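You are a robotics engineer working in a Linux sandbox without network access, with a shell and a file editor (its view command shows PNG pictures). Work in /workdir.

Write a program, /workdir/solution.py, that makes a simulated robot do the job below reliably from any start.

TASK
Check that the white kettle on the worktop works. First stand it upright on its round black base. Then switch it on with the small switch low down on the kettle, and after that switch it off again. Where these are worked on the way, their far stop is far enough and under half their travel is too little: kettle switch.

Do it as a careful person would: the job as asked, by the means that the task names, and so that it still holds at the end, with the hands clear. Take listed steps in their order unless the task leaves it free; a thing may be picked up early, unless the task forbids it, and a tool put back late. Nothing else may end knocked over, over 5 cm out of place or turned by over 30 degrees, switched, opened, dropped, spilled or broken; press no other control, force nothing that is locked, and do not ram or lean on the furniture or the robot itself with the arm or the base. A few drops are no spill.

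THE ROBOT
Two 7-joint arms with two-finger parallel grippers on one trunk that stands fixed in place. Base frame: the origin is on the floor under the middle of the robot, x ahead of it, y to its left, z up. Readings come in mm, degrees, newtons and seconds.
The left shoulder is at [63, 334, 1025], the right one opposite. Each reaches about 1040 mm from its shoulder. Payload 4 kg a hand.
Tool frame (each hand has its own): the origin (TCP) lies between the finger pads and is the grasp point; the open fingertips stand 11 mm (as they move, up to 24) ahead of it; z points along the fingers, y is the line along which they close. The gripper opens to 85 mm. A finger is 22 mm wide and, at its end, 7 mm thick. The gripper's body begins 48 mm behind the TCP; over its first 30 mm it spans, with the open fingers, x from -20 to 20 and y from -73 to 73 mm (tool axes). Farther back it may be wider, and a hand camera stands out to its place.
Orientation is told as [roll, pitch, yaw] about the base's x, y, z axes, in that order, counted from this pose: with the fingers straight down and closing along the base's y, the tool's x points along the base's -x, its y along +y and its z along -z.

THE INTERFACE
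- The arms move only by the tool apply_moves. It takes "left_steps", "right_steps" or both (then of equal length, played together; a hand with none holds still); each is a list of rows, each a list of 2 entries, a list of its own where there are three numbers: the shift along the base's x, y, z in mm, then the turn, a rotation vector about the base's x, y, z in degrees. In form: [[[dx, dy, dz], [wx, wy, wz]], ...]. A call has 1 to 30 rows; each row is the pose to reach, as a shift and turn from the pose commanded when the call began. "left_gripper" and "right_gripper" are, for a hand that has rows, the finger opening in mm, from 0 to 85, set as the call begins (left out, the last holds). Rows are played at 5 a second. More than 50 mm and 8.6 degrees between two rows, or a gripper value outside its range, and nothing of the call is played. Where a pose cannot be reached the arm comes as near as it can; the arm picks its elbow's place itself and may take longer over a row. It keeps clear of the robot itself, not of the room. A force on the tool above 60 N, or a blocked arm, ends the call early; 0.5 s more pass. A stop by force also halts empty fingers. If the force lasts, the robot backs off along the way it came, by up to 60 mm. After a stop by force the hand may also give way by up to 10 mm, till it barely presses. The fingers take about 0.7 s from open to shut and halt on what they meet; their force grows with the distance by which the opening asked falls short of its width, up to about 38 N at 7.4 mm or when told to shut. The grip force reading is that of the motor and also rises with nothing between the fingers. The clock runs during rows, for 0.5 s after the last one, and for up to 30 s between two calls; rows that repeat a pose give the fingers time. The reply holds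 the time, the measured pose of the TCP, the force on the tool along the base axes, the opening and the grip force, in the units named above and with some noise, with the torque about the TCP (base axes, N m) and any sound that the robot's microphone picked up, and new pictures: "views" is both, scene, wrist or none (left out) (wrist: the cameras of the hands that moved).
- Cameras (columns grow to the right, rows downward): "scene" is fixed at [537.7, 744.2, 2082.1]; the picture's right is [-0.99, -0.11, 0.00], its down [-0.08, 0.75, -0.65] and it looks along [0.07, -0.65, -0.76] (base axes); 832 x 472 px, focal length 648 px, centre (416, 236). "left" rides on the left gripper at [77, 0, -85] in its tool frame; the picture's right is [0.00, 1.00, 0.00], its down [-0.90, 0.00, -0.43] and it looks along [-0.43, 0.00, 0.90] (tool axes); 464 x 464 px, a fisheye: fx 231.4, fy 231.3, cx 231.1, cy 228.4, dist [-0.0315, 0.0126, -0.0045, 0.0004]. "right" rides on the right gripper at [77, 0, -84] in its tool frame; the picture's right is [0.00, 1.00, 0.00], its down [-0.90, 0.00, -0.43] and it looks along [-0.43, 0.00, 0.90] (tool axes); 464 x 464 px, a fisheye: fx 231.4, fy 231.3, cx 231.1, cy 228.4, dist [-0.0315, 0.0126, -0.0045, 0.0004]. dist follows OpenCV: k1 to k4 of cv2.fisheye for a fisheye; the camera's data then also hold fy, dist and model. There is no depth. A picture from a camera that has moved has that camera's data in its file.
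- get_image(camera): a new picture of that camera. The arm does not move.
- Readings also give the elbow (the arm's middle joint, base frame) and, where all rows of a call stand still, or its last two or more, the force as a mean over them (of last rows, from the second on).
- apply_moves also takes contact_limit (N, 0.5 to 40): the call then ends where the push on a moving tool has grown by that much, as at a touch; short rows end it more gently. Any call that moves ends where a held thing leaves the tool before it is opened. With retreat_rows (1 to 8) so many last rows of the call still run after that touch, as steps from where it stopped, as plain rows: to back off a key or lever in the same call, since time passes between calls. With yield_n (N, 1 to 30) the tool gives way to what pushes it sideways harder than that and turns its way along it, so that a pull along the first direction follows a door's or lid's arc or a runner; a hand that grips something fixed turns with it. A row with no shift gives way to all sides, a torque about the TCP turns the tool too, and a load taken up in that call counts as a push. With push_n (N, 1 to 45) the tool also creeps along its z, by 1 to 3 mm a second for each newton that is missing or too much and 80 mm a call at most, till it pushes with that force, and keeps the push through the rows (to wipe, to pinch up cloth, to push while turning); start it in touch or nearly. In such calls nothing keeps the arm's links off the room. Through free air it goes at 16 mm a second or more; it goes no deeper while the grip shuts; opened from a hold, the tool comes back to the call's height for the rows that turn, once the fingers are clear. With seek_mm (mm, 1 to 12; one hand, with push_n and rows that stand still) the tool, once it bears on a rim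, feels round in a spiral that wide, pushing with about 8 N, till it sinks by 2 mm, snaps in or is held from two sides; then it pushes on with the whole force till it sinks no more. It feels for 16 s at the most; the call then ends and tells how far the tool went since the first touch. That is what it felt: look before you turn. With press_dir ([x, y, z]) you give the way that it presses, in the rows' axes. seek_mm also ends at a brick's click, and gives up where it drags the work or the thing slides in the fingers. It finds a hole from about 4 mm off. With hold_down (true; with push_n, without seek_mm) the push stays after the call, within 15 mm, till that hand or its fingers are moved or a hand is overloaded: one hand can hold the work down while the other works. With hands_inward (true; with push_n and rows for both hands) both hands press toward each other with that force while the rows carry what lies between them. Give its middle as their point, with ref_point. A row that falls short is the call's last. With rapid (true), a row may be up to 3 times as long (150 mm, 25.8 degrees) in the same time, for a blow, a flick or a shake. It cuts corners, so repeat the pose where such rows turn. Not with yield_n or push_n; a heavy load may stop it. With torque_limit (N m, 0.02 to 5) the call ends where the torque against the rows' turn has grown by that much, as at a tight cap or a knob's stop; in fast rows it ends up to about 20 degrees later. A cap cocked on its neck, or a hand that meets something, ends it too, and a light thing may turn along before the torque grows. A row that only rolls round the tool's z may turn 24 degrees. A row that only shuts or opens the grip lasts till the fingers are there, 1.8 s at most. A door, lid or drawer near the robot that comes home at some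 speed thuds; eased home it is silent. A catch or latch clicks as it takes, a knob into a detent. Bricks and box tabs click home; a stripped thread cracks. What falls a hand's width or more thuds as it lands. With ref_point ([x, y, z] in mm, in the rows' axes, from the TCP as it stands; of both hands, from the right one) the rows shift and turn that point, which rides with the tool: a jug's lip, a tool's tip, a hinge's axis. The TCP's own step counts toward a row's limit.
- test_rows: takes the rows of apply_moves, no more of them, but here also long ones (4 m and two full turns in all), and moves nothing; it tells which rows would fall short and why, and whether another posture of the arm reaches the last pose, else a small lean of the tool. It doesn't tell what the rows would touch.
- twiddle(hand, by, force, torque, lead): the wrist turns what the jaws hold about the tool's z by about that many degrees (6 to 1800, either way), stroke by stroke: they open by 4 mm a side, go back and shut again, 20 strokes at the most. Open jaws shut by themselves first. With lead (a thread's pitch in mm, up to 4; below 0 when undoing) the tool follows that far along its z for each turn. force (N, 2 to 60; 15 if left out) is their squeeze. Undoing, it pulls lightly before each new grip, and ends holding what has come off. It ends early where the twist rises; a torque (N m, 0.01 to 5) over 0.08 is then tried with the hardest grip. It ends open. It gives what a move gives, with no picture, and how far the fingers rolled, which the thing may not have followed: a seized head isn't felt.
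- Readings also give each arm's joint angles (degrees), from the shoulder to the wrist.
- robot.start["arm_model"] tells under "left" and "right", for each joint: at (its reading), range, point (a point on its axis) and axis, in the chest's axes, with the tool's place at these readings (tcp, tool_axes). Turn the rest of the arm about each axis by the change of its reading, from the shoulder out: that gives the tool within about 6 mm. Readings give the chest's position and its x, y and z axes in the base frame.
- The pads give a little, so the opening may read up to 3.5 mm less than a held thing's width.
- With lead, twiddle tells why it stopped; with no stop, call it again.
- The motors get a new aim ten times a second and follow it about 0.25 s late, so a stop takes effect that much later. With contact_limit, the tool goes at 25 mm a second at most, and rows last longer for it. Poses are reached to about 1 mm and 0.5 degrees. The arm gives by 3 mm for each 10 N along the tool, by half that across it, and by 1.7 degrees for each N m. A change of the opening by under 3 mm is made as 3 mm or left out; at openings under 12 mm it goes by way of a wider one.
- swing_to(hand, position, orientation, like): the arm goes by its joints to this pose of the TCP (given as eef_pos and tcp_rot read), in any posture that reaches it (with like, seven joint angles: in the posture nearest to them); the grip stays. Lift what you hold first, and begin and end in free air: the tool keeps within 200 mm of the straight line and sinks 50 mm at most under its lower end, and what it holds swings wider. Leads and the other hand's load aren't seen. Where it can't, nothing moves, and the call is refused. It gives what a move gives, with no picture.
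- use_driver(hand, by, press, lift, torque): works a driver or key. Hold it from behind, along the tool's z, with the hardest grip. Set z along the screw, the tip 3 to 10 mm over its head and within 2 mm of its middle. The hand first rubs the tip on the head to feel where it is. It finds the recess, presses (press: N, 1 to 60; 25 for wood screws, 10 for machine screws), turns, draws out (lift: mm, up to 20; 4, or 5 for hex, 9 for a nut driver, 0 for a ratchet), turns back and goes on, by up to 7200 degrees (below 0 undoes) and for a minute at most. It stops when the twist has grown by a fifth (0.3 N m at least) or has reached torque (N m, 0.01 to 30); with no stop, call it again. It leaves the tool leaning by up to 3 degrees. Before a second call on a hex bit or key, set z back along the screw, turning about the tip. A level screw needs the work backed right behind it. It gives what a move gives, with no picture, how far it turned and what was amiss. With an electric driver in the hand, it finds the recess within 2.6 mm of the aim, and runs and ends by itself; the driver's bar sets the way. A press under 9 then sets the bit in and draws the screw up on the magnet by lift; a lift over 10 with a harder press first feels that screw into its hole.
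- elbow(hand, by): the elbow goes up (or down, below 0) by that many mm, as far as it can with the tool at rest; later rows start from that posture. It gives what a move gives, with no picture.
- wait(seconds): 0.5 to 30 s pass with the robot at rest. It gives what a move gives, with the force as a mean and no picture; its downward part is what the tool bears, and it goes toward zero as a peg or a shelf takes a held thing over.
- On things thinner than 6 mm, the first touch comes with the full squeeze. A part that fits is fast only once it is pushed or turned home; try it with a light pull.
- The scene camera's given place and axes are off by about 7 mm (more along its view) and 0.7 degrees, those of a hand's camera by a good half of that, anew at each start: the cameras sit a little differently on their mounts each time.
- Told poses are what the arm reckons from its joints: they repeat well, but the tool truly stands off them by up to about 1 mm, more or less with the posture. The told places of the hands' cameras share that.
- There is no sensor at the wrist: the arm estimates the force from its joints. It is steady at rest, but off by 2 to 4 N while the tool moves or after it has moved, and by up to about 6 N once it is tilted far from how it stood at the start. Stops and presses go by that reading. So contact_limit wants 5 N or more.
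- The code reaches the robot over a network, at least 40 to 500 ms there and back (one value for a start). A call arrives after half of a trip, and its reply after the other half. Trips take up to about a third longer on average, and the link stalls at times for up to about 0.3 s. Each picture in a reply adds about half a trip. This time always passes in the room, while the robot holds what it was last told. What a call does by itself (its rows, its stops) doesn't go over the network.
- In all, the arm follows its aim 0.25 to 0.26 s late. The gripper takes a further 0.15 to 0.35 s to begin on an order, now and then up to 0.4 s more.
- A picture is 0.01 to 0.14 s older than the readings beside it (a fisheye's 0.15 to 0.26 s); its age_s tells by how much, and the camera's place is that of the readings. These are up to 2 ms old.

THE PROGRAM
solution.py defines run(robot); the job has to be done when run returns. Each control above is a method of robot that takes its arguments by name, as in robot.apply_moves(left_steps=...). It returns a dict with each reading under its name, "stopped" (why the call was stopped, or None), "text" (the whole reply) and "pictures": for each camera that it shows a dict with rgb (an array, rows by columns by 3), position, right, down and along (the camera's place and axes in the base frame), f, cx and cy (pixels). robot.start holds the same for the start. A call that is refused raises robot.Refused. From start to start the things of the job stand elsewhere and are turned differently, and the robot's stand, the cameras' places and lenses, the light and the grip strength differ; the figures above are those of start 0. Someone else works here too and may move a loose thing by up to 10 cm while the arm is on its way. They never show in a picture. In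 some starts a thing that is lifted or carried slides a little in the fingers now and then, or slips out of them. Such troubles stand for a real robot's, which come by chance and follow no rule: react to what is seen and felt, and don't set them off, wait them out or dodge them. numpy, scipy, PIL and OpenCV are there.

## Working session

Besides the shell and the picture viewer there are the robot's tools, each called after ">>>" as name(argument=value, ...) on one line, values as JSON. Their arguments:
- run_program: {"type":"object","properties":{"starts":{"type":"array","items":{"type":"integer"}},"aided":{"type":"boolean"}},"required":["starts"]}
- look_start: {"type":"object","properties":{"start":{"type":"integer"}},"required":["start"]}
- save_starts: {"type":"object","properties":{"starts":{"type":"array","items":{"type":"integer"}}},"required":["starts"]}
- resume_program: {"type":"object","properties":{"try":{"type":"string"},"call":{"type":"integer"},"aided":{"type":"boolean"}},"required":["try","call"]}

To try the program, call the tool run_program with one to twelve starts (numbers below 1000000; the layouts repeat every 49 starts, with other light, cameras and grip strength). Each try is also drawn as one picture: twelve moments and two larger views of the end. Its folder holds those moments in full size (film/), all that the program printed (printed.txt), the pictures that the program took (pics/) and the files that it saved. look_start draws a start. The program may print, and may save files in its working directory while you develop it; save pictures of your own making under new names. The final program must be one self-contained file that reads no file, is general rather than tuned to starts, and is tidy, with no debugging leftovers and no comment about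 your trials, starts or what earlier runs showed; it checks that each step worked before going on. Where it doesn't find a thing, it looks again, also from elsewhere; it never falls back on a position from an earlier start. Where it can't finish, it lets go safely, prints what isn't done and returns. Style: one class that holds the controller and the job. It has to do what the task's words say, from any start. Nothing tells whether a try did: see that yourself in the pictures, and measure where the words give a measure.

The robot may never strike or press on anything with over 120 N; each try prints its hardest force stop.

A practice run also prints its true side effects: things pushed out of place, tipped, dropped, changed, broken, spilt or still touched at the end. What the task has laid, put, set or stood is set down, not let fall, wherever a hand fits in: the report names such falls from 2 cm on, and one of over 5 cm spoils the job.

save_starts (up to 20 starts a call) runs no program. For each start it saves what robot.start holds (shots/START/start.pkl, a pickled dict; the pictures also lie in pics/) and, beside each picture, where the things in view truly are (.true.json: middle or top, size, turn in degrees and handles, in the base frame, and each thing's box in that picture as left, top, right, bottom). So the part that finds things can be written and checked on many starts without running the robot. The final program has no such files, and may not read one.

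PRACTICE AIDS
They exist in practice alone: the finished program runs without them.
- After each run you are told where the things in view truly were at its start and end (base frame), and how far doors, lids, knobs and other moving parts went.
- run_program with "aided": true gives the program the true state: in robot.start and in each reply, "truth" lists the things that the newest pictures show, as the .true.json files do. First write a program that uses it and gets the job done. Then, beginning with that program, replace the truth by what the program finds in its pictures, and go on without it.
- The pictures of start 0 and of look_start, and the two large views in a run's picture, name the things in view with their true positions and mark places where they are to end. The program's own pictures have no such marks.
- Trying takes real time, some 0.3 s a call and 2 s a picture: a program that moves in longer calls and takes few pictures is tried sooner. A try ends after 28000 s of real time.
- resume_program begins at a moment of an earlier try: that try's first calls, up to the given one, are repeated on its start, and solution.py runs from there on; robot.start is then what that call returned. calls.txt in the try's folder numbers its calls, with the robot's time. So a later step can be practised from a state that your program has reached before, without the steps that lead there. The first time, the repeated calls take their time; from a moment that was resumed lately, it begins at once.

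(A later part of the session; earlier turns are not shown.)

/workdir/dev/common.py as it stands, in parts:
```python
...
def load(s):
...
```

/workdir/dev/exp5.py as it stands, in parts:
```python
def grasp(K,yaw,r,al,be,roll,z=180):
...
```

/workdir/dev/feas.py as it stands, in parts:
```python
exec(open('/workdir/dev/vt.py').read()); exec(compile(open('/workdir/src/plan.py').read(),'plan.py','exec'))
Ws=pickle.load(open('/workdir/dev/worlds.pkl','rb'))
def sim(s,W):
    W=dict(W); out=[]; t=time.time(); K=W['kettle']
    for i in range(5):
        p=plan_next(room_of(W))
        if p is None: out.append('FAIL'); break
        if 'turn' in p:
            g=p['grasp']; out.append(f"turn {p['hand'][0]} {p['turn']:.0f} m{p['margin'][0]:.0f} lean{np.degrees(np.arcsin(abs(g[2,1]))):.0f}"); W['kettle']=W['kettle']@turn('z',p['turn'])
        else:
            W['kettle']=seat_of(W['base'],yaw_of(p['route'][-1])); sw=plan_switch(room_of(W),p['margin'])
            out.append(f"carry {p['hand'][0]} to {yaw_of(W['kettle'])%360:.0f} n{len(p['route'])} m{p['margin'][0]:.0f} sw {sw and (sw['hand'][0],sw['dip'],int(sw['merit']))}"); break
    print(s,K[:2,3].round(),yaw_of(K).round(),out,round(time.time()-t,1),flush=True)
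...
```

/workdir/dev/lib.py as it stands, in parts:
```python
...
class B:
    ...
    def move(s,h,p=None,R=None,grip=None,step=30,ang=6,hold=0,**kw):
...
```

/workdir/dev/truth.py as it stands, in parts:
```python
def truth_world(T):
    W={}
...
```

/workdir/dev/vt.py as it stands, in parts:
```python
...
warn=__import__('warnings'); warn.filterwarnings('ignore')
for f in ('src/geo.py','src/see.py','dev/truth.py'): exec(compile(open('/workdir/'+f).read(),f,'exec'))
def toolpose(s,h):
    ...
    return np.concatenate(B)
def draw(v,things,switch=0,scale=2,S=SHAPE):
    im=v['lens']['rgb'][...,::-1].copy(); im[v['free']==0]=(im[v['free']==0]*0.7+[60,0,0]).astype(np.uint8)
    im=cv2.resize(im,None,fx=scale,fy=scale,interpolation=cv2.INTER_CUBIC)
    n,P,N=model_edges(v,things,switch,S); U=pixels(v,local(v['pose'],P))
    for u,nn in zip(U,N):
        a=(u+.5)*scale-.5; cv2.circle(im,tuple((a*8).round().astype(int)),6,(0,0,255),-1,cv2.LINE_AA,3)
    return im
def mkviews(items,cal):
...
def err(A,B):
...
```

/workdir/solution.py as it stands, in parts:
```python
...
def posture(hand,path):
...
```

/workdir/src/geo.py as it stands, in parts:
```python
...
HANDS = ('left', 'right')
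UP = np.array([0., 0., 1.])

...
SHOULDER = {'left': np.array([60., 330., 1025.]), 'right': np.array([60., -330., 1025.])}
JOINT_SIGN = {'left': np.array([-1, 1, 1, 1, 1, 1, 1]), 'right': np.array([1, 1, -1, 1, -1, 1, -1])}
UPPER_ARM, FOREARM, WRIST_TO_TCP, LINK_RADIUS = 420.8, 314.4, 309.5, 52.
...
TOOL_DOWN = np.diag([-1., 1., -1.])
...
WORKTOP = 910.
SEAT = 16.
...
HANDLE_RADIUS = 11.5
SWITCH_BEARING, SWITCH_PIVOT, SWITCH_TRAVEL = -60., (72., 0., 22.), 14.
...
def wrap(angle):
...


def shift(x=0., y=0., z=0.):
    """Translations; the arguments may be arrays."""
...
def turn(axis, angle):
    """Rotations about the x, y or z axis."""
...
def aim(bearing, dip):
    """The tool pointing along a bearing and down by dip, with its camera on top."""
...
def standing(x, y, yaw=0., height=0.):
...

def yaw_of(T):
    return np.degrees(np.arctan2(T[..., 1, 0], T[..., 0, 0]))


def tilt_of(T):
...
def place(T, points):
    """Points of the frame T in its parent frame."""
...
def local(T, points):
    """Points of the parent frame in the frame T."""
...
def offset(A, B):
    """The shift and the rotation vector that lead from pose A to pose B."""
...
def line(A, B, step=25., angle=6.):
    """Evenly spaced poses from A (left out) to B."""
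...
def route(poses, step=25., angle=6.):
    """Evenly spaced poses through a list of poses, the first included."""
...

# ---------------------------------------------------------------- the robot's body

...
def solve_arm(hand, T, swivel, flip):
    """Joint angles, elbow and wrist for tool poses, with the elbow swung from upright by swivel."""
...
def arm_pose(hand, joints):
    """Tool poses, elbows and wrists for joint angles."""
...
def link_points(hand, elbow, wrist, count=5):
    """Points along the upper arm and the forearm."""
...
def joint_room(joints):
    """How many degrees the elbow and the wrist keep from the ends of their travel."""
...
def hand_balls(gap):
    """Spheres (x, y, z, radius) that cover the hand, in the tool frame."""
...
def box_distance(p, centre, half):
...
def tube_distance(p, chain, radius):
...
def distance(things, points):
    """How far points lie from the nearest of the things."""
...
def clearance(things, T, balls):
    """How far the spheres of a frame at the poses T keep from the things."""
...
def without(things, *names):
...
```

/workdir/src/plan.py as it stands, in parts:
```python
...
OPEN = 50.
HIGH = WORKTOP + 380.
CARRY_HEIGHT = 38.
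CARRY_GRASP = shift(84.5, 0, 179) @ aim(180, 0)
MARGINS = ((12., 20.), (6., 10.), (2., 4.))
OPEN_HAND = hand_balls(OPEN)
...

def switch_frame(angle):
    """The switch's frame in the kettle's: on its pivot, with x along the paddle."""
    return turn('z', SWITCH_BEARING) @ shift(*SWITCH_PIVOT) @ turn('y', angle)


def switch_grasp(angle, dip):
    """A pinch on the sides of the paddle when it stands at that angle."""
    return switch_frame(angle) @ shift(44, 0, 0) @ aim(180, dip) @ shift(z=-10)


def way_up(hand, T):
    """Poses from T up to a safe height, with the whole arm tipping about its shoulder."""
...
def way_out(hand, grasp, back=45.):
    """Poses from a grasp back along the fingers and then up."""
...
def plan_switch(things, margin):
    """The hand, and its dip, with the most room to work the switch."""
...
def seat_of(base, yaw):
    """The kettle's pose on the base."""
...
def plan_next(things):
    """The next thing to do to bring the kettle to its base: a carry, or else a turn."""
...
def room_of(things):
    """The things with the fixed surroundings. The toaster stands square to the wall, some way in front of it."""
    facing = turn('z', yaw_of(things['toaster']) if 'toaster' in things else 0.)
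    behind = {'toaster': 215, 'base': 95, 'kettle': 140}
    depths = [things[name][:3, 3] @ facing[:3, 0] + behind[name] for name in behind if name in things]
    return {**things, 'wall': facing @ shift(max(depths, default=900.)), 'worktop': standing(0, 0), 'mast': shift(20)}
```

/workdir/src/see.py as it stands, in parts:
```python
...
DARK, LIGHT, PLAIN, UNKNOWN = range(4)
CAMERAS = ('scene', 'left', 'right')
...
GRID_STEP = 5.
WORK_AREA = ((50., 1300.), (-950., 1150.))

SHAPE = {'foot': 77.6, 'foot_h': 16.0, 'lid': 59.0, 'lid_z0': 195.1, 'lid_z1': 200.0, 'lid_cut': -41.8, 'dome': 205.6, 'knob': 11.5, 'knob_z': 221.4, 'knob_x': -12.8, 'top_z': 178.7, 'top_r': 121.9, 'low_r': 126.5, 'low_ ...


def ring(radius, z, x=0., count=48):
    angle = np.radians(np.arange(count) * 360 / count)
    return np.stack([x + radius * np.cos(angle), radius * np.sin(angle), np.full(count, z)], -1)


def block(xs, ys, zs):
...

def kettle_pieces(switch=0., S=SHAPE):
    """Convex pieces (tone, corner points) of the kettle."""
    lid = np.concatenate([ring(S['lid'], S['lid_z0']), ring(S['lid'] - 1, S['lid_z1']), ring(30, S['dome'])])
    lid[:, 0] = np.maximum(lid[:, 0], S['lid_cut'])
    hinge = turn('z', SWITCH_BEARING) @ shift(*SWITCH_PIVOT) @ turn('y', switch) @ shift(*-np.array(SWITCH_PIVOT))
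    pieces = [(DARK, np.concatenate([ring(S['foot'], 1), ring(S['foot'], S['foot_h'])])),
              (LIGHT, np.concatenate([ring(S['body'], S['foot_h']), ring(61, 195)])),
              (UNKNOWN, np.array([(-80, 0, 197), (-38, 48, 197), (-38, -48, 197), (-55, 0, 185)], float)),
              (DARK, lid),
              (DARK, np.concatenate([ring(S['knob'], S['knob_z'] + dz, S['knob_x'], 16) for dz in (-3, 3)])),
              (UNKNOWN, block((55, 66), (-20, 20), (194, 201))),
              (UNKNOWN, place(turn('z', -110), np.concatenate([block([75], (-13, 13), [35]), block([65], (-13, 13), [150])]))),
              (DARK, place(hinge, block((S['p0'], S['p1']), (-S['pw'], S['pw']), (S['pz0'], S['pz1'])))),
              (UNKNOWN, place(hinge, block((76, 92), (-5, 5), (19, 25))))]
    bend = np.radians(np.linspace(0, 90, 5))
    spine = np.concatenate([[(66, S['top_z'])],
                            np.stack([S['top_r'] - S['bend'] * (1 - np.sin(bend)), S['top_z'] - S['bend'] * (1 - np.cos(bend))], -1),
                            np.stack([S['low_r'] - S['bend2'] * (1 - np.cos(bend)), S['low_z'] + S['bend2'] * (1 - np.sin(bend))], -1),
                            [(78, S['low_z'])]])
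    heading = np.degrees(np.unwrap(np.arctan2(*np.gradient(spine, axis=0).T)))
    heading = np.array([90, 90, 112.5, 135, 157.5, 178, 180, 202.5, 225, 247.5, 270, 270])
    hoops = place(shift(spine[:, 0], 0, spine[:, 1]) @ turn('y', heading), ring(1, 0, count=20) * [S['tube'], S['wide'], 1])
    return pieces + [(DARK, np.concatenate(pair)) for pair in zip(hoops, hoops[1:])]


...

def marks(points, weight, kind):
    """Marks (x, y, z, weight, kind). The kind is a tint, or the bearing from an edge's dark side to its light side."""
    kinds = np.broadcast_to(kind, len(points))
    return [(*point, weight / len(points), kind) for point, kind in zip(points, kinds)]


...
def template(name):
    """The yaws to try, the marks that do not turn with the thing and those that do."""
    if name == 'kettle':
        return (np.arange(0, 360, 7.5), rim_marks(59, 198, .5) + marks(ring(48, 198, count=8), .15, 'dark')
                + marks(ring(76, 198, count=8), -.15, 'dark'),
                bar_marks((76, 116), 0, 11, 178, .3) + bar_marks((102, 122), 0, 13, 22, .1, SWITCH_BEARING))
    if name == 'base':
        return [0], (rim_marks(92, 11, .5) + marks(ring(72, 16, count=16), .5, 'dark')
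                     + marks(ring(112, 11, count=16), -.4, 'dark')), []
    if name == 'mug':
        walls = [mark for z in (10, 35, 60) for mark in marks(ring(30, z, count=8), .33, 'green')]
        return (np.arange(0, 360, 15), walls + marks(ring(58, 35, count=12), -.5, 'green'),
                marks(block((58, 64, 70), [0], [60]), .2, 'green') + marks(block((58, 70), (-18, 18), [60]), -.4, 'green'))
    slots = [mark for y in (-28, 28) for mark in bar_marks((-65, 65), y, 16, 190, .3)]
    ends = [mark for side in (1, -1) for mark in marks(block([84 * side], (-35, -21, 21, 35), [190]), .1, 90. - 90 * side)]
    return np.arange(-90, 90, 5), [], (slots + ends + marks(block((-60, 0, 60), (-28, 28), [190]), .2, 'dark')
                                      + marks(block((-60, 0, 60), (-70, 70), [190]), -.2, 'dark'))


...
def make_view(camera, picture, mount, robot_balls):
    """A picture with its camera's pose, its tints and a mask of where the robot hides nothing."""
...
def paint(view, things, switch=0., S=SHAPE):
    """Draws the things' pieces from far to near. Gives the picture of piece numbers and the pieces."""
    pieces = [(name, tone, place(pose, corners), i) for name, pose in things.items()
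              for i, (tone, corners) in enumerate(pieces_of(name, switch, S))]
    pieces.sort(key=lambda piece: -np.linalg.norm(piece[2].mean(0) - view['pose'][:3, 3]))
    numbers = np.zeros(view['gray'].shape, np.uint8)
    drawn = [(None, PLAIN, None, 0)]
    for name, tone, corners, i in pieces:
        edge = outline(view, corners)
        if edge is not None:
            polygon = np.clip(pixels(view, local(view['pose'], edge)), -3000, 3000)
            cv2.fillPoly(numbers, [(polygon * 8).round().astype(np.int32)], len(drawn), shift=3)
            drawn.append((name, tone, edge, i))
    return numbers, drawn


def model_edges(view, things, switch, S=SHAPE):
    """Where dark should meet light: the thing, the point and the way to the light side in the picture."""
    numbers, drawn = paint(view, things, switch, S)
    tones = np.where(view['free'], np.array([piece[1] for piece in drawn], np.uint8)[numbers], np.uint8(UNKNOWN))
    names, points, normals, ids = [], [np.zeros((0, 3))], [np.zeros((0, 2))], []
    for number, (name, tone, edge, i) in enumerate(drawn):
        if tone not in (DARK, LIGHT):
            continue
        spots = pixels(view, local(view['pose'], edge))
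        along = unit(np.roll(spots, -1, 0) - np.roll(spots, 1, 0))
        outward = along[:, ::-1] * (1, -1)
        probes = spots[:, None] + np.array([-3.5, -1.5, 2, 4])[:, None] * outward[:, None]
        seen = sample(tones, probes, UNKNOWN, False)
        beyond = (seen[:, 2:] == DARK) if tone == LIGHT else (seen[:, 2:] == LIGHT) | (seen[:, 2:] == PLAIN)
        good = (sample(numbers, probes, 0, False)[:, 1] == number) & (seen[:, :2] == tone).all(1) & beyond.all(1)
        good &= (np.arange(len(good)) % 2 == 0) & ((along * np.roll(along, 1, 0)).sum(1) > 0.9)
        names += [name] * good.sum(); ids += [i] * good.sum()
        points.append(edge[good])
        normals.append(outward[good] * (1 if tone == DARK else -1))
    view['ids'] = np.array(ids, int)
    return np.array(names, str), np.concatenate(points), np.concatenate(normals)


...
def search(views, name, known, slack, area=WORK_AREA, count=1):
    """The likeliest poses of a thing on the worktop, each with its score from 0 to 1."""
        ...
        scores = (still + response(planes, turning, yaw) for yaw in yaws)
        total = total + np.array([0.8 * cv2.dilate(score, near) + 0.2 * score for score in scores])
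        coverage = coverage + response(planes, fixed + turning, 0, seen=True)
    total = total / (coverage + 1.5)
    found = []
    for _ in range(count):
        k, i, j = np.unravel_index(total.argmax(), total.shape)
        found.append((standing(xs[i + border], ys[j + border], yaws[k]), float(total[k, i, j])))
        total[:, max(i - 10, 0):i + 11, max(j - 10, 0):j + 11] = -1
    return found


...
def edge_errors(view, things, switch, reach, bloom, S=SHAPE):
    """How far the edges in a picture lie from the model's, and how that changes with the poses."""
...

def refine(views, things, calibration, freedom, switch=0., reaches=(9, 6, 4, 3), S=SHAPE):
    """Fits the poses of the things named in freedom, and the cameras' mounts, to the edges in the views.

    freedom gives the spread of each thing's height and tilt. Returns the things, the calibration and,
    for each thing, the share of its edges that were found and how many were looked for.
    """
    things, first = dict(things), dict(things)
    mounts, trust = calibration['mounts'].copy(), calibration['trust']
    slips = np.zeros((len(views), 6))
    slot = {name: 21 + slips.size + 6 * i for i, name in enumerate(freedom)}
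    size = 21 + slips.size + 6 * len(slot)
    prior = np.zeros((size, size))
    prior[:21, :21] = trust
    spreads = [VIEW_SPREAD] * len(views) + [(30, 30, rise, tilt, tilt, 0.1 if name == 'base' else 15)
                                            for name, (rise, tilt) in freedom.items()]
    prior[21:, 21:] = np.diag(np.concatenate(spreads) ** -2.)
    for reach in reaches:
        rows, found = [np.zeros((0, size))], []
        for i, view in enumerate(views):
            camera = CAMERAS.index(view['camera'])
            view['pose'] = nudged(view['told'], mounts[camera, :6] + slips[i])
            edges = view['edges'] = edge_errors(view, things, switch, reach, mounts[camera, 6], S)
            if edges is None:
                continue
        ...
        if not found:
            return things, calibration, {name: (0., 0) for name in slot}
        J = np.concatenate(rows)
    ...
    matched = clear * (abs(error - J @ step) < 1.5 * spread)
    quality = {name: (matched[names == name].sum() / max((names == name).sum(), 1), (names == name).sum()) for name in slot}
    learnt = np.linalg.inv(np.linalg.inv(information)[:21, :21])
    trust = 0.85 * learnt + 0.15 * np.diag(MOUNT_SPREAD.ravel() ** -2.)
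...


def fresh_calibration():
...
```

```bash
cd /workdir && python3 - <<'E'
import re
s=open('src/see.py').read()
a=s.index("SHAPE = {"); b=s.index("def ring(")
s=s[:a].rstrip('\n')+"\n\n\n"+s[b:]
a=s.index("def kettle_pieces"); b=s.index("def marks(")
s=s[:a]+'''def kettle_pieces(switch):
    """Convex pieces (tone, corner points) of the kettle, with its switch at that angle."""
    lid = np.concatenate([ring(59, 195), ring(58, 200), ring(30, 205.6)])
    lid[:, 0] = np.maximum(lid[:, 0], -41.8)
    hinge = switch_frame(switch)
    gauge = np.concatenate([block([75], (-13, 13), [35]), block([65], (-13, 13), [150])])
    pieces = [(DARK, np.concatenate([ring(77.6, 1), ring(77.6, 16)])),
              (LIGHT, np.concatenate([ring(78.8, 16), ring(61, 195)])),
              (UNKNOWN, np.array([(-80, 0, 197), (-38, 48, 197), (-38, -48, 197), (-55, 0, 185)], float)),
              (DARK, lid),
              (DARK, np.concatenate([ring(11.5, z, -12.8, 16) for z in (218.4, 224.4)])),
              (UNKNOWN, block((55, 66), (-20, 20), (194, 201))),
              (UNKNOWN, place(turn('z', -110), gauge)),
              (DARK, place(hinge, block((25, 54), (-12.6, 12.6), (-2.3, 1)))),
              (UNKNOWN, place(hinge, block((4, 20), (-5, 5), (-3, 3))))]
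    sin, cos = np.sin(np.radians(np.linspace(0, 90, 5))), np.cos(np.radians(np.linspace(0, 90, 5)))
    spine_x = np.concatenate([[66], 96.2 + 25.7 * sin, 93.5 + 33 * cos, [78]])
    spine_z = np.concatenate([[178.7], 153 + 25.7 * cos, 73.4 - 33 * sin, [40.4]])
    heading = [90, 90, 112.5, 135, 157.5, 178, 180, 202.5, 225, 247.5, 270, 270]
    hoops = place(shift(spine_x, 0, spine_z) @ turn('y', heading), ring(1, 0, count=20) * [11, 11.4, 1])
    return pieces + [(DARK, np.concatenate(pair)) for pair in zip(hoops, hoops[1:])]


def pieces_of(name, switch):
    if name == 'kettle':
        return kettle_pieces(switch)
    if name == 'base':
        return [(DARK, np.concatenate([ring(90.1, 1), ring(90.1, 21.6)]))]
    if name == 'mug':
        return [(UNKNOWN, np.concatenate([ring(46, 0, count=12), ring(46, 98, count=12)]))]
    return [(PLAIN, block((-135, 135), (-85, 85), (0, 190)))]


'''+s[b:]
s=s.replace(", S=SHAPE","").replace(", S)",")")
s=s.replace("""    pieces = [(name, tone, place(pose, corners), i) for name, pose in things.items()
              for i, (tone, corners) in enumerate(pieces_of(name, switch))]""","""    pieces = [(name, tone, place(pose, corners)) for name, pose in things.items()
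              for tone, corners in pieces_of(name, switch)]""")
s=s.replace("drawn = [(None, PLAIN, None, 0)]","drawn = [(None, PLAIN, None)]").replace("for name, tone, corners, i in pieces","for name, tone, corners in pieces").replace("drawn.append((name, tone, edge, i))","drawn.append((name, tone, edge))")
s=s.replace("names, points, normals, ids = [], [np.zeros((0, 3))], [np.zeros((0, 2))], []","names, points, normals = [], [np.zeros((0, 3))], [np.zeros((0, 2))]")
s=s.replace("(name, tone, edge, i) in enumerate(drawn)","(name, tone, edge) in enumerate(drawn)").replace("; ids += [i] * good.sum()","").replace("    view['ids'] = np.array(ids, int)\n","")
s=s.replace("edges = view['edges'] = edge_errors","edges = edge_errors")
s=s.replace("""        total[:, max(i - 10, 0):i + 11, max(j - 10, 0):j + 11] = -1
""","""        total[abs(wrap(yaws - yaws[k])) < 30, max(i - 8, 0):i + 9, max(j - 8, 0):j + 9] = -1
""").replace("        return [0], (rim","        return np.zeros(1), (rim")
open('src/see.py','w').write(s)
p=open('src/plan.py').read()
a=p.index("def switch_frame"); b=p.index("def switch_grasp")
sf=p[a:b]; p=p[:a]+p[b:]
open('src/plan.py','w').write(p)
g=open('src/geo.py').read()
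g=g.replace("# ---------------------------------------------------------------- the robot's body",sf+"# ---------------------------------------------------------------- the robot's body")
open('src/geo.py','w').write(g)
v=open('dev/vt.py').read().replace(",S=SHAPE","").replace("switch,S)","switch)")
open('dev/vt.py','w').write(v)
E
grep -n "SHAPE\|S\[" src/see.py; python3 - <<'E'
exec(open('/workdir/dev/vt.py').read())
sh=pickle.load(open('/workdir/runs/010_start30/shots.pkl','rb'))
cal=fresh_calibration()
V=mkviews([(c,p,r) for c,p,t,r in sh],cal)
W=truth_world(sh[-1][2])
t=time.time(); th,c,q=refine(V,W,cal,{'kettle':(1.5,.7),'base':(2,2)},reaches=(14,9,6,4,3)); print(time.time()-t,q,err(th['kettle'],W['kettle']))
t=time.time(); print([(p[:2,3],yaw_of(p).round(),round(s,2)) for p,s in search(V[3:],'kettle',{},{'scene':15,'left':5,'right':5},count=6)],time.time()-t)
E
```

```text
0.26708340644836426 {'kettle': (np.float64(0.9044920686003449), np.int64(308)), 'base': (np.float64(0.8255337801846591), np.int64(319))} [-0.2 -0.7 -0.7 -0.4  0.1 -0.2]
[(array([800.,  -5.]), np.float64(0.0), 0.35), (array([800.,  -5.]), np.float64(135.0), 0.32), (array([795.,  -5.]), np.float64(60.0), 0.32), (array([800.,  -5.]), np.float64(-120.0), 0.32), (array([795.,  -5.]), np.float64(-30.0), 0.32), (array([795.,  -5.]), np.float64(172.0), 0.32)] 0.26523399353027344
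```

```bash
cd /workdir && python3 - <<'E'
s=open('src/see.py').read()
s=s.replace("total[abs(wrap(yaws - yaws[k])) < 30, max(i - 8, 0):i + 9, max(j - 8, 0):j + 9] = -1","total[:, max(i - 10, 0):i + 11, max(j - 10, 0):j + 11] = -1")
s=s.replace("        return np.zeros(1), (rim","        return [0], (rim")
s=s.replace("""    quality = {name: (matched[names == name].sum() / max((names == name).sum(), 1), (names == name).sum()) for name in slot}
""","""    quality = {name: matched[names == name].sum() / ((names == name).sum() + 10) for name in slot}
""").replace("{name: (0., 0) for name in slot}","dict.fromkeys(slot, 0.)").replace("""the share of its edges that were found and how many were looked for.""","""the share of its edges that were found.""")
s+='''

def fit(views, things, calibration, freedom, switch):
    """Refines until the poses have come to rest."""
    for _ in range(3):
        before = things
        things, learnt, quality = refine(views, before, calibration, freedom, switch)
        if all(np.linalg.norm(offset(before[name], things[name])) < 4 for name in freedom):
            break
    return things, learnt, quality


def find(views, name, things, calibration, slack):
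    """Looks all over the worktop for the kettle or the base. Gives its pose and the quality of the fit."""
    others = without(things, name)
    known = without(others, 'base')

    def best_of(poses):
        best = (None, 0.)
        for pose in poses:
            fitted, _, quality = fit(views, {**others, name: pose}, calibration, {name: LOOSE[name]}, 0.)
            best = max(best, (fitted[name], quality[name]), key=lambda item: item[1])
            if best[1] > GOOD_FIT:
                break
        return best

    pose, quality = best_of(pose for pose, _ in search(views, name, known, slack, count=5))
    if name == 'kettle' and 0.2 < quality < GOOD_FIT:
        return best_of(standing(*pose[:2, 3], yaw_of(pose) + yaw, pose[2, 3] - WORKTOP) for yaw in range(0, 360, 20))
    return pose, quality


def switch_match(views, things, angle):
    """The share of the paddle's edges that show where they would with the switch at that angle."""
    found, sought = 0., 5.
    for view in views:
        edges = edge_errors(view, things, angle, 3, 0.)
        if edges:
            on_paddle = box_distance(local(things['kettle'] @ switch_frame(angle), edges['points']), (40, 0, 0), (15, 13, 3)) < 0.5
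            found += (edges['clear'] * np.exp(-0.5 * (edges['error'] / edges['spread']) ** 2))[on_paddle].sum()
            sought += on_paddle.sum()
    return found / sought
'''
s=s.replace("WORK_AREA = ((50., 1300.), (-950., 1150.))\n","WORK_AREA = ((50., 1300.), (-950., 1150.))\nFAIR_FIT, GOOD_FIT = 0.5, 0.68\nLOOSE = {'kettle': (6., 3.), 'base': (2., 2.)}\n")
s=s.replace("reaches=(9, 6, 4, 3)","reaches=(12, 8, 5, 3)")
open('src/see.py','w').write(s)
E
cat >> src/plan.py <<'E'


def arm_balls(hand, tool, elbow, gap):
    """Spheres that cover a whole arm."""
    links = link_points(hand, elbow, place(tool, np.array([(0, 0, -WRIST_TO_TCP)]))[..., 0, :], 8)
    balls = hand_balls(gap)
    centres = np.concatenate([place(tool, balls[:, :3]), links], -2)
    radii = np.append(balls[:, 3], [LINK_RADIUS] * links.shape[-2])
    return np.concatenate([centres, np.broadcast_to(radii[:, None], centres.shape[:-1] + (1,))], -1)


def arm_room(balls, things, other_arm):
    """How far arms, given as spheres, keep from the things and from the other arm."""
    other_arm = other_arm[other_arm[:, 3] > 20]
    apart = np.linalg.norm(balls[..., None, :3] - other_arm[:, :3], axis=-1) - other_arm[:, 3] - 15
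    return (np.minimum(distance(things, balls[..., :3]), apart.min(-1)) - balls[..., 3]).min(-1)


def swing_legs(hand, joints):
    """Cuts a straight way in joint angles into legs along which the tool keeps near a straight line."""
    points = arm_pose(hand, joints)[0][:, :3, 3]

    def straight(first, last):
        leg = points[first:last + 1]
        return (tube_distance(leg, [leg[0], leg[-1] + 0.01], 0).max() < 140
                and leg[:, 2].min() > min(leg[0, 2], leg[-1, 2]) - 30)

    ends = [0]
    while ends[-1] < len(joints) - 1:
        ends.append(next(last for last in range(len(joints) - 1, ends[-1], -1) if straight(ends[-1], last)))
    return list(joints[ends[1:]])


def plan_swings(hand, start, goal, things, other_arm, chance, direct=True):
    """Postures through which an arm gets from one posture to another through free air, or None."""
    def room(joints):
        return arm_room(arm_balls(hand, *arm_pose(hand, joints)[:2], 85), things, other_arm)

    def free(a, b):
        joints = np.linspace(a, b, int(abs(b - a).max() / 6) + 2)
        return joints if room(joints).min() > need else None

    need = min(35, room(np.array([start, goal])).min() - 3)
    way = free(start, goal) if direct else None
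    if way is not None:
        return swing_legs(hand, way)
    options = []
    for attempt in range(150):
        via = start + chance.uniform(0, 1, 7) * (goal - start) + chance.normal(0, 1, 7) * (15, 12, 15, 15, 15, 40, 15)
        if joint_room(via) > 8 and -25 < via[1] < 80 and abs(via).max() < 170 and room(via) > need:
            ways = free(start, via), free(via, goal)
            if all(way is not None for way in ways):
                options.append(swing_legs(hand, ways[0]) + swing_legs(hand, ways[1]))
        if len(options) > 3:
            break
    return min(options, key=len, default=None)


def lookouts(hand, target, things, other_arm):
    """Postures from which a hand sees the target and is out of the other arm's way, the best first."""
    side = np.sign(SHOULDER[hand][1])
    spots = np.array([(x, side * y, z) for x in (470, 390, 310, 230) for y in (290, 170, 420, 550) for z in (HIGH, HIGH + 90)])
    bearings = np.degrees(np.arctan2(target[1] - spots[:, 1], target[0] - spots[:, 0]))
    poses = shift(*spots.T) @ aim(bearings, np.array([40, 55])[:, None])
    joints, elbows, _ = solve_arm(hand, poses, 0, np.array([1, -1])[:, None, None])
    rooms = arm_room(arm_balls(hand, poses, elbows[0], 85), things, other_arm)
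    merit = np.minimum(rooms, 80) + np.minimum(joint_room(joints), 25) - 0.04 * np.linalg.norm(spots - target, axis=1)
    merit -= 0.05 * abs(joints[..., 4]) + 100 * (joint_room(joints) < 6) + 100 * (joints[..., 1] < -25)
    return joints.reshape(-1, 7)[np.argsort(-merit.ravel())[:4]]
E
cat > src/job.py <<'E'


# ---------------------------------------------------------------- the job

class KettleCheck:
    """Drives the robot through the job. A step that goes wrong raises RuntimeError and is begun anew."""

    def __init__(self, robot):
        self.robot = robot
        self.state = dict(robot.start)
        self.chance = np.random.default_rng(0)
        self.calibration = fresh_calibration()
        self.things, self.room, self.views = {}, {}, []
        self.switch = 0.
        self.clicks = 0
        self.holder, self.in_hand = None, None
        self.low = set()
        self.left_to_do = ['stand the kettle on its base', 'switch it on', 'switch it off']

    # ------------------------------------------------------------ readings and moves

    def call(self, control, **arguments):
        reply = getattr(self.robot, control)(**arguments)
        self.state.update(reply)
        self.clicks += any('heard' in row and 'click' in row for row in reply['text'].splitlines())
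        return reply

    def reading(self, hand, name):
        return np.array(self.state[f'{hand}_{name}'])

    def tool(self, hand):
        T = shift(*self.reading(hand, 'eef_pos'))
        T[:3, :3] = Rotation.from_euler('xyz', self.reading(hand, 'tcp_rot'), degrees=True).as_matrix() @ TOOL_DOWN
        return T

    def arm(self, hand):
        return arm_balls(hand, self.tool(hand), self.reading(hand, 'elbow'), self.reading(hand, 'finger_gap'))

    def world(self):
        return {**self.things, **self.room}

    def follow(self, hand, poses, step=32., **options):
        """Moves the tool through the poses. Tells whether it got through without being stopped."""
        poses = route([self.tool(hand), *poses], step, 6.5)[1:]
        for first in range(0, len(poses), 30):
            rows = [np.array(offset(self.tool(hand), pose)).tolist() for pose in poses[first:first + 30]]
            if self.call('apply_moves', **{hand + '_steps': rows}, **options)['stopped']:
                return False
        return True

    def reach(self, hand, poses, **options):
        """Moves the empty hand through the poses, and makes sure that it has arrived."""
        arrived = self.follow(hand, poses, **options)
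        if not arrived or np.linalg.norm(offset(self.tool(hand), poses[-1])) > 6:
            raise RuntimeError(f'the {hand} hand did not get where it was sent')

    def grip(self, hand, gap):
        self.call('apply_moves', **{hand + '_steps': [[[0, 0, 0], [0, 0, 0]]] * 3, hand + '_gripper': gap})
        return float(self.reading(hand, 'finger_gap'))

    def pinch(self, hand, width, what):
        if abs(self.grip(hand, 0) - width) > 4:
            raise RuntimeError(f'the fingers did not close on {what}')

    def swing(self, hand, goal, pose=None):
        """Takes an arm through free air to a posture."""
        for attempt in range(4):
            start = self.reading(hand, 'joint angles')
            if abs(start - goal).max() < 3:
                return
            legs = plan_swings(hand, start, goal, self.world(), self.arm(OTHER[hand]), self.chance, attempt == 0)
            try:
                for joints in legs or ():
                    T = pose if pose is not None and joints is legs[-1] else arm_pose(hand, joints)[0]
                    if self.call('swing_to', hand=hand, position=T[:3, 3].tolist(), orientation=told_angles(T),
                                 like=joints.tolist())['stopped']:
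                        raise RuntimeError(f'the {hand} arm was stopped on its way')
                if legs:
                    return
            except self.robot.Refused:
                continue
        raise RuntimeError(f'the {hand} arm finds no free way')

    def park(self, hand, keep_off, choice=0):
        """Takes an arm to a place from where it sees the things and keeps off the given spheres."""
        seen = [self.things[name][:3, 3] for name in ('kettle', 'base') if name in self.things]
        target = np.mean(seen, 0) if seen else np.array([750., 0., WORKTOP])
        keep_off = np.concatenate([keep_off, self.arm(OTHER[hand])])
        postures = lookouts(hand, target, self.world(), keep_off)
        self.swing(hand, postures[choice % len(postures)])
        if self.reading(hand, 'finger_gap') < 84:
            self.grip(hand, 85)

    def stage(self, plan):
        """Clears the other arm out of a plan's way and takes its hand to where its path begins."""
        hand, path = plan['hand'], plan['path'][::2]
        swept = arm_balls(hand, path, solve_arm(hand, path, 0, 1)[1], OPEN).reshape(-1, 4)
        if arm_room(self.arm(OTHER[hand]), {}, swept) < 50 or OTHER[hand] in self.off_post:
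            self.park(OTHER[hand], swept)
            self.off_post.discard(OTHER[hand])
        self.off_post.add(hand)
        self.swing(hand, plan['joints'], plan['path'][0])

    def withdraw(self, hand):
        """Lets go, and takes the hand out of the things by the way with the most room."""
        if self.reading(hand, 'finger_gap') < OPEN - 5:
            self.grip(hand, OPEN)
        ways = [way_out(hand, self.tool(hand), back) for back in (45, 70, 20, 0)]
        rooms = [min(clearance(self.world(), way[2:], OPEN_HAND).min(initial=5), 3) for way in ways]
        self.follow(hand, ways[np.argmax(rooms)][1:], contact_limit=25)
        self.low.discard(hand)

    # ------------------------------------------------------------ looking

    def take_views(self, pictures):
        body = np.concatenate([self.arm(hand) for hand in HANDS] + [SHOULDER_BALLS])
        self.views = [make_view(camera, picture, self.calibration['mounts'][CAMERAS.index(camera)], body)
                      for camera, picture in pictures.items()]
        for view in self.views:
            if view['camera'] in HANDS and self.reading(view['camera'], 'finger_gap') > 84:
                view['open hand'] = self.tool(view['camera'])

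    def freedom(self):
        """How freely the kettle and the base may sit. What stands level on the worktop keeps to that."""
        freedom = {name: LOOSE[name] for name in LOOSE if name in self.things}
        if 'kettle' in freedom and not self.holder:
            kettle = self.things['kettle']
            if abs(kettle[2, 3] - WORKTOP) < 6 and tilt_of(kettle) < 2.5:
                self.things['kettle'], freedom['kettle'] = standing(*kettle[:2, 3], yaw_of(kettle)), (1.5, 0.7)
        return freedom

    def track(self, slack):
        """Brings the kettle and the base up to date with the views. Gives the quality of their fits."""
        freedom = self.freedom()
        things, calibration, quality = fit(self.views, self.things, self.calibration, freedom, self.switch)
        for name in LOOSE:
            if quality.get(name, 0) < GOOD_FIT and not (name == 'kettle' and self.holder):
                pose, found = find(self.views, name, self.things, self.calibration, slack)
                if found > max(quality.get(name, 0) + 0.05, 0.4):
                    self.things[name] = pose
                    freedom = self.freedom()
                    things, calibration, quality = fit(self.views, self.things, self.calibration, freedom, self.switch)
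        self.things.update({name: things[name] for name in quality if quality[name] > FAIR_FIT})
        if quality and min(quality.values()) > FAIR_FIT:
            self.calibration = calibration
        return quality

    def spot_obstacles(self, slack, afresh):
        for name in ('toaster', 'mug'):
            old = None if afresh else self.things.get(name)
            area = WORK_AREA if old is None else old[:2, 3:] + (-290, 290)
            (pose, score), = search(self.views, name, without(self.things, name, 'base'), slack, area)
            if score > 0.24 and (old is None or np.linalg.norm(pose[:2, 3] - old[:2, 3]) > 15):
                self.things[name] = pose

    def look(self, afresh=False):
        """Takes a picture with each camera and finds the things in them."""
        self.take_views({camera: self.call('get_image', camera=camera)['pictures'][camera] for camera in CAMERAS})
        if self.holder:
            self.things['kettle'] = self.tool(self.holder) @ self.in_hand
        slack = {'scene': 10 if afresh else 5, 'left': 5, 'right': 5}
        quality = self.track(slack)
        self.spot_obstacles(slack, afresh)
        if quality.get('kettle', 0) < FAIR_FIT:
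            raise RuntimeError('the kettle is not to be seen')
        if self.holder:
            self.in_hand = np.linalg.inv(self.tool(self.holder)) @ self.things['kettle']
        return quality

    def glance(self):
        """Finds what the pictures of the start show, so that the arms can move."""
        self.take_views(self.state['pictures'])
        slack = {'scene': 15, 'left': 5, 'right': 5}
        self.track(slack)
        self.spot_obstacles(slack, True)
        self.room = room_of(self.things)

    def survey(self):
        """Looks from the hands' lookouts, and from other ones until the kettle and the base are found."""
        for choice in range(4):
            for hand in HANDS:
                self.park(hand, np.zeros((0, 4)), choice)
            self.off_post = set()
            try:
                if self.look(afresh=True).get('base', 0) > FAIR_FIT:
                    self.room = room_of(self.things)
                    return
            except RuntimeError:
                continue
        raise RuntimeError('the kettle and its base were not both found')

    def has_moved(self, before, limit=12.):
        """Whether any of the things stands clearly elsewhere than before."""
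        moves = {name: offset(before[name], self.things[name]) for name in before}
        return (np.linalg.norm(moves['kettle'][1]) > 5 or len(before) < len(self.things)
                or any(np.linalg.norm(moved) > limit for moved, _ in moves.values()))

    def approach(self, plan, grasp):
        """Brings the open fingers round a part of the kettle. Gives up where things have moved since the plan."""
        hand, planned = plan['hand'], dict(self.things)
        self.stage(plan)
        self.look()
        if self.has_moved(planned):
            return False
        self.low.add(hand)
        self.reach(hand, way_up(hand, self.things['kettle'] @ grasp @ shift(z=-45))[::-1],
                   contact_limit=10, **{hand + '_gripper': OPEN})
        self.look()
        if self.has_moved(planned):
            self.withdraw(hand)
            return False
        self.enter(hand, grasp)
        return True

    def enter(self, hand, grasp):
        target = self.things['kettle'] @ grasp
        self.reach(hand, [target @ shift(z=-40), target], contact_limit=10)

    # ------------------------------------------------------------ standing the kettle on its base

    def is_seated(self):
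        kettle = np.linalg.inv(self.things['base']) @ self.things['kettle']
        return np.hypot(*kettle[:2, 3]) < 8 and abs(kettle[2, 3] - SEAT) < 3.5 and tilt_of(self.things['kettle']) < 2.5

    def turn_kettle(self, plan):
        hand = plan['hand']
        self.pinch(hand, 2 * HANDLE_RADIUS, 'the handle')
        axis = shift(*self.things['kettle'][:3, 3])
        turns = axis @ turn('z', np.linspace(0, plan['turn'], int(abs(plan['turn']) / 4) + 2)[1:]) @ np.linalg.inv(axis)
        begun = self.tool(hand)
        self.follow(hand, turns @ begun, contact_limit=20)
        self.things['kettle'] = self.tool(hand) @ np.linalg.inv(begun) @ self.things['kettle']
        self.withdraw(hand)

    def hang(self, hand, poses, **options):
        """Moves the held kettle through the poses, and makes sure that it is still held."""
        arrived = self.follow(hand, poses @ np.linalg.inv(self.in_hand), 16., **options)
        if self.reading(hand, 'finger_gap') < 2 * HANDLE_RADIUS - 7:
            self.things['kettle'] = self.tool(hand) @ self.in_hand
            self.holder = None
            raise RuntimeError('the kettle slipped out of the fingers')
        return arrived

    def carry_kettle(self, plan):
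        hand = plan['hand']
        self.pinch(hand, 2 * HANDLE_RADIUS, 'the handle')
        self.holder = hand
        self.in_hand = np.linalg.inv(self.tool(hand)) @ self.things['kettle']
        self.in_hand = turn('y', SAG) @ self.in_hand
        poses, base = plan['route'], self.things['base']
        self.hang(hand, line(self.things['kettle'], poses[0], 8))
        while True:
            self.look()
            if np.linalg.norm(offset(base, self.things['base'])[0]) > 12:
                raise RuntimeError('the base has been moved')
            if len(poses) <= 1:
                break
            self.hang(hand, poses[1:8])
            poses = poses[7:]
        self.seat_kettle(hand, yaw_of(plan['route'][-1]))

    def seat_kettle(self, hand, yaw):
        for _ in range(4):
            above = shift(z=CARRY_HEIGHT - SEAT - 6) @ seat_of(self.things['base'], yaw)
            moved, turned = offset(self.things['kettle'], above)
            if np.linalg.norm(moved[:2]) < 1.5 and np.linalg.norm(turned[:2]) < 1.2:
                break
            self.hang(hand, above[None])
            self.look()
        self.set_down()

    def set_down(self):
        """Lowers the held kettle until it stands, and lets go."""
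        hand, self.holder = self.holder, None
        self.follow(hand, [shift(z=-CARRY_HEIGHT - 25) @ self.tool(hand)], 3., contact_limit=8)
        self.things['kettle'] = self.tool(hand) @ self.in_hand
        self.withdraw(hand)

    def stand_kettle(self):
        for _ in range(8):
            if self.is_seated():
                return
            plan = plan_next(self.world())
            if not plan:
                raise RuntimeError('the hands cannot reach the kettle so as to take it to its base')
            if self.approach(plan, plan['grasp']):
                (self.turn_kettle if 'turn' in plan else self.carry_kettle)(plan)
                self.look()
        raise RuntimeError('the kettle does not stand on its base')

    # ------------------------------------------------------------ the switch

    def read_switch(self):
        """Looks which way the switch stands."""
        self.look()
        on, off = (switch_match(self.views, self.things, angle) for angle in (SWITCH_TRAVEL, 0.))
        self.switch = SWITCH_TRAVEL if on > off else 0.

    def flip(self, hand, dip, goal):
        """Pinches the paddle, which lies between the fingers, and turns it about its pivot."""
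        self.pinch(hand, 25.5, 'the switch')
        pivot, clicks = self.things['kettle'] @ switch_frame(0), self.clicks
        way, force = np.sign(goal - self.switch), self.reading(hand, 'wrist_force')
        for angle in (4, 4, 3, 3, 2, 2, 2):
            self.follow(hand, [pivot @ turn('y', way * angle) @ np.linalg.inv(pivot) @ self.tool(hand)])
            if self.clicks > clicks or way * (self.reading(hand, 'wrist_force') - force)[2] > 12:
                break
        self.grip(hand, OPEN)
        self.follow(hand, [self.things['kettle'] @ switch_grasp(goal, dip) @ shift(z=-45)])
        self.switch = goal
        self.read_switch()
        if self.switch != goal:
            raise RuntimeError('the switch did not flip')

    def work_switch(self):
        plan = next(filter(None, (plan_switch(self.world(), margin) for margin in MARGINS)), None)
        if not plan:
            raise RuntimeError('the switch is out of reach')
        hand, dip = plan['hand'], plan['dip']
        if not self.approach(plan, switch_grasp(self.switch, dip)):
            return
        if not self.switch:
            self.flip(hand, dip, SWITCH_TRAVEL)
            self.left_to_do = ['switch it off']
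            self.enter(hand, switch_grasp(self.switch, dip))
        self.flip(hand, dip, 0.)
        self.withdraw(hand)
        self.look()
        self.left_to_do = [] if self.is_seated() else ['stand the kettle on its base']

    # ------------------------------------------------------------ the whole job

    def let_go(self):
        if self.holder:
            self.set_down()
        for hand in list(self.low):
            self.withdraw(hand)

    def run(self):
        self.off_post = set()
        self.glance()
        lost = True
        for _ in range(8):
            try:
                if lost:
                    self.survey()
                lost = False
                self.stand_kettle()
                self.work_switch()
                if not self.left_to_do:
                    print('The kettle stands on its base and has been switched on and off.')
                    return
            except (RuntimeError, self.robot.Refused) as trouble:
                print('Setback:', trouble)
                self.let_go()
                lost = True
        print('Not done:', ', '.join(self.left_to_do))


def run(robot):
    KettleCheck(robot).run()
E
python3 - <<'E'
g=open('/workdir/src/geo.py').read()
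g=g.replace("UP = np.array([0., 0., 1.])","OTHER = {'left': 'right', 'right': 'left'}\nUP = np.array([0., 0., 1.])")
g=g.replace("JOINT_SIGN =","SHOULDER_BALLS = np.array([(60, y, z, 55) for y in (330, -330) for z in range(745, 1026, 56)], float)\nJOINT_SIGN =")
g=g.replace('''def yaw_of(T):''','''def told_angles(T):
    """A tool's orientation as the robot tells it."""
    with warnings.catch_warnings():
        warnings.simplefilter('ignore')
        return Rotation.from_matrix(T[:3, :3] @ TOOL_DOWN).as_euler('xyz', degrees=True).tolist()


def yaw_of(T):''')
open('/workdir/src/geo.py','w').write(g)
p=open('/workdir/src/plan.py').read()
p=p.replace("""    \"\"\"The things with the fixed surroundings.""","""    \"\"\"The fixed surroundings.""").replace("return {**things, 'wall'","return {'wall'")
p=p.replace("MARGINS =","SAG = -3.\nMARGINS =")
open('/workdir/src/plan.py','w').write(p)
f=open('/workdir/dev/feas.py').read().replace("room_of(W)","{**W,**R}").replace("K=W['kettle']\n","K=W['kettle']; R=room_of(W)\n")
open('/workdir/dev/feas.py','w').write(f)
E
cat > dev/debug.py <<'E'


import pickle,time,traceback
class Dbg(KettleCheck):
    def __init__(s,robot):
        s.T={}; s.shots=[]; s.logf=open('log.txt','w'); super().__init__(robot); s.note(robot.start)
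    def log(s,*a): print(f"{s.state['time']:6.1f}",*a,file=s.logf,flush=True)
    def note(s,o):
        for x in o.get('truth') or []:
            n=x['name']
            if n=='kettle base' and 'top' not in x: n='base body'
            s.T[n]=x
    def call(s,control,**a):
        try: o=super().call(control,**a)
        except s.robot.Refused as e: s.log('REFUSED',control,str(e)[:200]); raise
        s.note(o)
        if control!='get_image':
            h=a.get('hand') or ('left' if 'left_steps' in a else 'right')
            ex=[l for l in o['text'].split('\n') if not l.startswith(('left_','right_','time','chest','taken'))]
            s.log(' ',control[:5],h[0],len(a.get(h+'_steps',[])),np.round(o[h+'_eef_pos']).astype(int),'F',o[h+'_wrist_force'],'g',o[h+'_finger_gap'],'q',np.round(o[h+'_joint angles']).astype(int),('like',np.round(a['like']).astype(int)) if 'like' in a and abs(np.array(a['like'])-o[h+'_joint angles']).max()>6 else '',' | '.join(e[:160] for e in ex))
        return o
    def take_views(s,pictures):
        super().take_views(pictures)
        s.shots.append(dict(pictures=pictures,state={k:v for k,v in s.state.items() if k not in('pictures','truth')},things=dict(s.things),cal=s.calibration,truth=dict(s.T),switch=s.switch,holder=s.holder,in_hand=s.in_hand,room=s.room))
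    def track(s,slack):
        t=time.process_time(); q=super().track(slack); W=truth_world(s.T)
        out=[]
        for n in ('kettle','base'):
            if n in s.things:
                P=s.things[n]; e=''
                if n in W: e=' err'+str(np.r_[(P-W[n])[:3,3],wrap(yaw_of(P)-yaw_of(W[n])) if n=='kettle' else 0].round(1))
                out.append(f"{n[0]} q{q.get(n,0):.2f} {P[:3,3].round(1)} y{yaw_of(P):.0f} t{tilt_of(P):.1f}{e}")
        s.log(f'LOOK{len(s.shots)-1}',' ; '.join(out),f"tt{s.T.get('kettle',{}).get('tilt')} {time.process_time()-t:.1f}s"); return q
    def spot_obstacles(s,slack,afresh):
        old=dict(s.things); super().spot_obstacles(slack,afresh); W=truth_world(s.T)
        for n in ('toaster','mug'):
            if n in s.things and s.things[n] is not old.get(n): s.log('   spot',n,s.things[n][:2,3],yaw_of(s.things[n]).round(),'true',(W[n][:2,3].round(),yaw_of(W[n]).round()) if n in W else '')
    def approach(s,plan,grasp):
        s.log('PLAN',plan['hand'],'turn %.0f'%plan['turn'] if 'turn' in plan else 'carry to %.0f n%d'%(yaw_of(plan['route'][-1]),len(plan['route'])) if 'route' in plan else 'switch dip %d'%plan['dip'],plan.get('margin'),'lean %.0f'%np.degrees(np.arcsin(abs(grasp[2,1]))))
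        return super().approach(plan,grasp)
    def read_switch(s):
        super().read_switch(); s.log('SWITCH',[round(float(switch_match(s.views,s.things,a)),2) for a in (0,7,14)],'true',s.T.get('kettle switch',{}).get('now'))
    def let_go(s):
        s.log('SETBACK',traceback.format_exc().strip().split('\n')[-1]); super().let_go()
def run(robot):
    d=Dbg(robot)
    try: d.run()
    finally: pickle.dump(d.shots,open('shots.pkl','wb'))
E
cat > mk.sh <<'E'
#!/bin/sh
cd /workdir
if [ "$1" = final ]; then cat src/geo.py src/see.py src/plan.py src/job.py > solution.py
else cat src/geo.py src/see.py src/plan.py src/job.py dev/truth.py dev/debug.py > solution.py; fi
python3 -m py_compile solution.py
E
chmod +x mk.sh; ./mk.sh
cat > dev/glance.py <<'E'
exec(open('/workdir/dev/vt.py').read())
for f in ('src/plan.py','src/job.py'): exec(compile(open('/workdir/'+f).read(),f,'exec'))
Ws=pickle.load(open('/workdir/dev/worlds.pkl','rb'))
class R: pass
for s in [int(a) for a in sys.argv[1:]] or range(49):
    r=R(); r.start,T=load(s); j=KettleCheck(r); t=time.time(); j.glance(); W=Ws[s%49]; t1=time.time()-t
    out=[f"{n[0]}:"+(f"{np.linalg.norm((j.things[n]-W[n])[:2,3]):.0f}/{0 if n=='base' else abs(wrap(yaw_of(j.things[n])-yaw_of(W[n]))):.0f}" if n in j.things else '--') for n in ('kettle','base','toaster','mug')]
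    tw={**W,**room_of(W)}; other=j.arm('right')
    for h in HANDS:
        seen=[j.things[n][:3,3] for n in ('kettle','base') if n in j.things]
        q=lookouts(h,np.mean(seen,0) if seen else np.array([750,0,910.]),j.world(),other)[0]; q0=j.reading(h,'joint angles')
        legs=plan_swings(h,q0,q,j.world(),other,j.chance)
        T_,e,w=arm_pose(h,q)
        if legs:
            P=np.concatenate([np.linspace(a,b,20) for a,b in zip([q0]+legs,legs)]); room=arm_room(arm_balls(h,*arm_pose(h,P)[:2],85),tw,other).min()
        out.append(f"{T_[:3,3].round().astype(int)} q{q[[1,4,5]].round().astype(int)} {legs and (len(legs),int(room))}")
        other=arm_balls(h,T_,e,85)
    print(s,*out,f"{t1:.1f} {time.time()-t-t1:.1f}",flush=True)
E
python3 dev/glance.py
```

```text
Traceback (most recent call last):
  File "/workdir/dev/glance.py", line 11, in <module>
    q=lookouts(h,np.mean(seen,0) if seen else np.array([750,0,910.]),j.world(),other)[0]; q0=j.reading(h,'joint angles')
      ~~~~~~~~^^^^^^^^^^^^^^^^^^^^^^^^^^^^^^^^^^^^^^^^^^^^^^^^^^^^^^^^^^^^^^^^^^^^^^^
  File "src/plan.py", line 273, in lookouts
    joints, elbows, _ = solve_arm(hand, poses, 0, np.array([1, -1])[:, None, None])
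                        ~~~~~~~~~^^^^^^^^^^^^^^^^^^^^^^^^^^^^^^^^^^^^^^^^^^^^^^^^^^
  File "src/geo.py", line 149, in solve_arm
    joints = np.concatenate([
ValueError: all the input arrays must have same number of dimensions, but the array at index 0 has 3 dimension(s) and the array at index 2 has 4 dimension(s)
```

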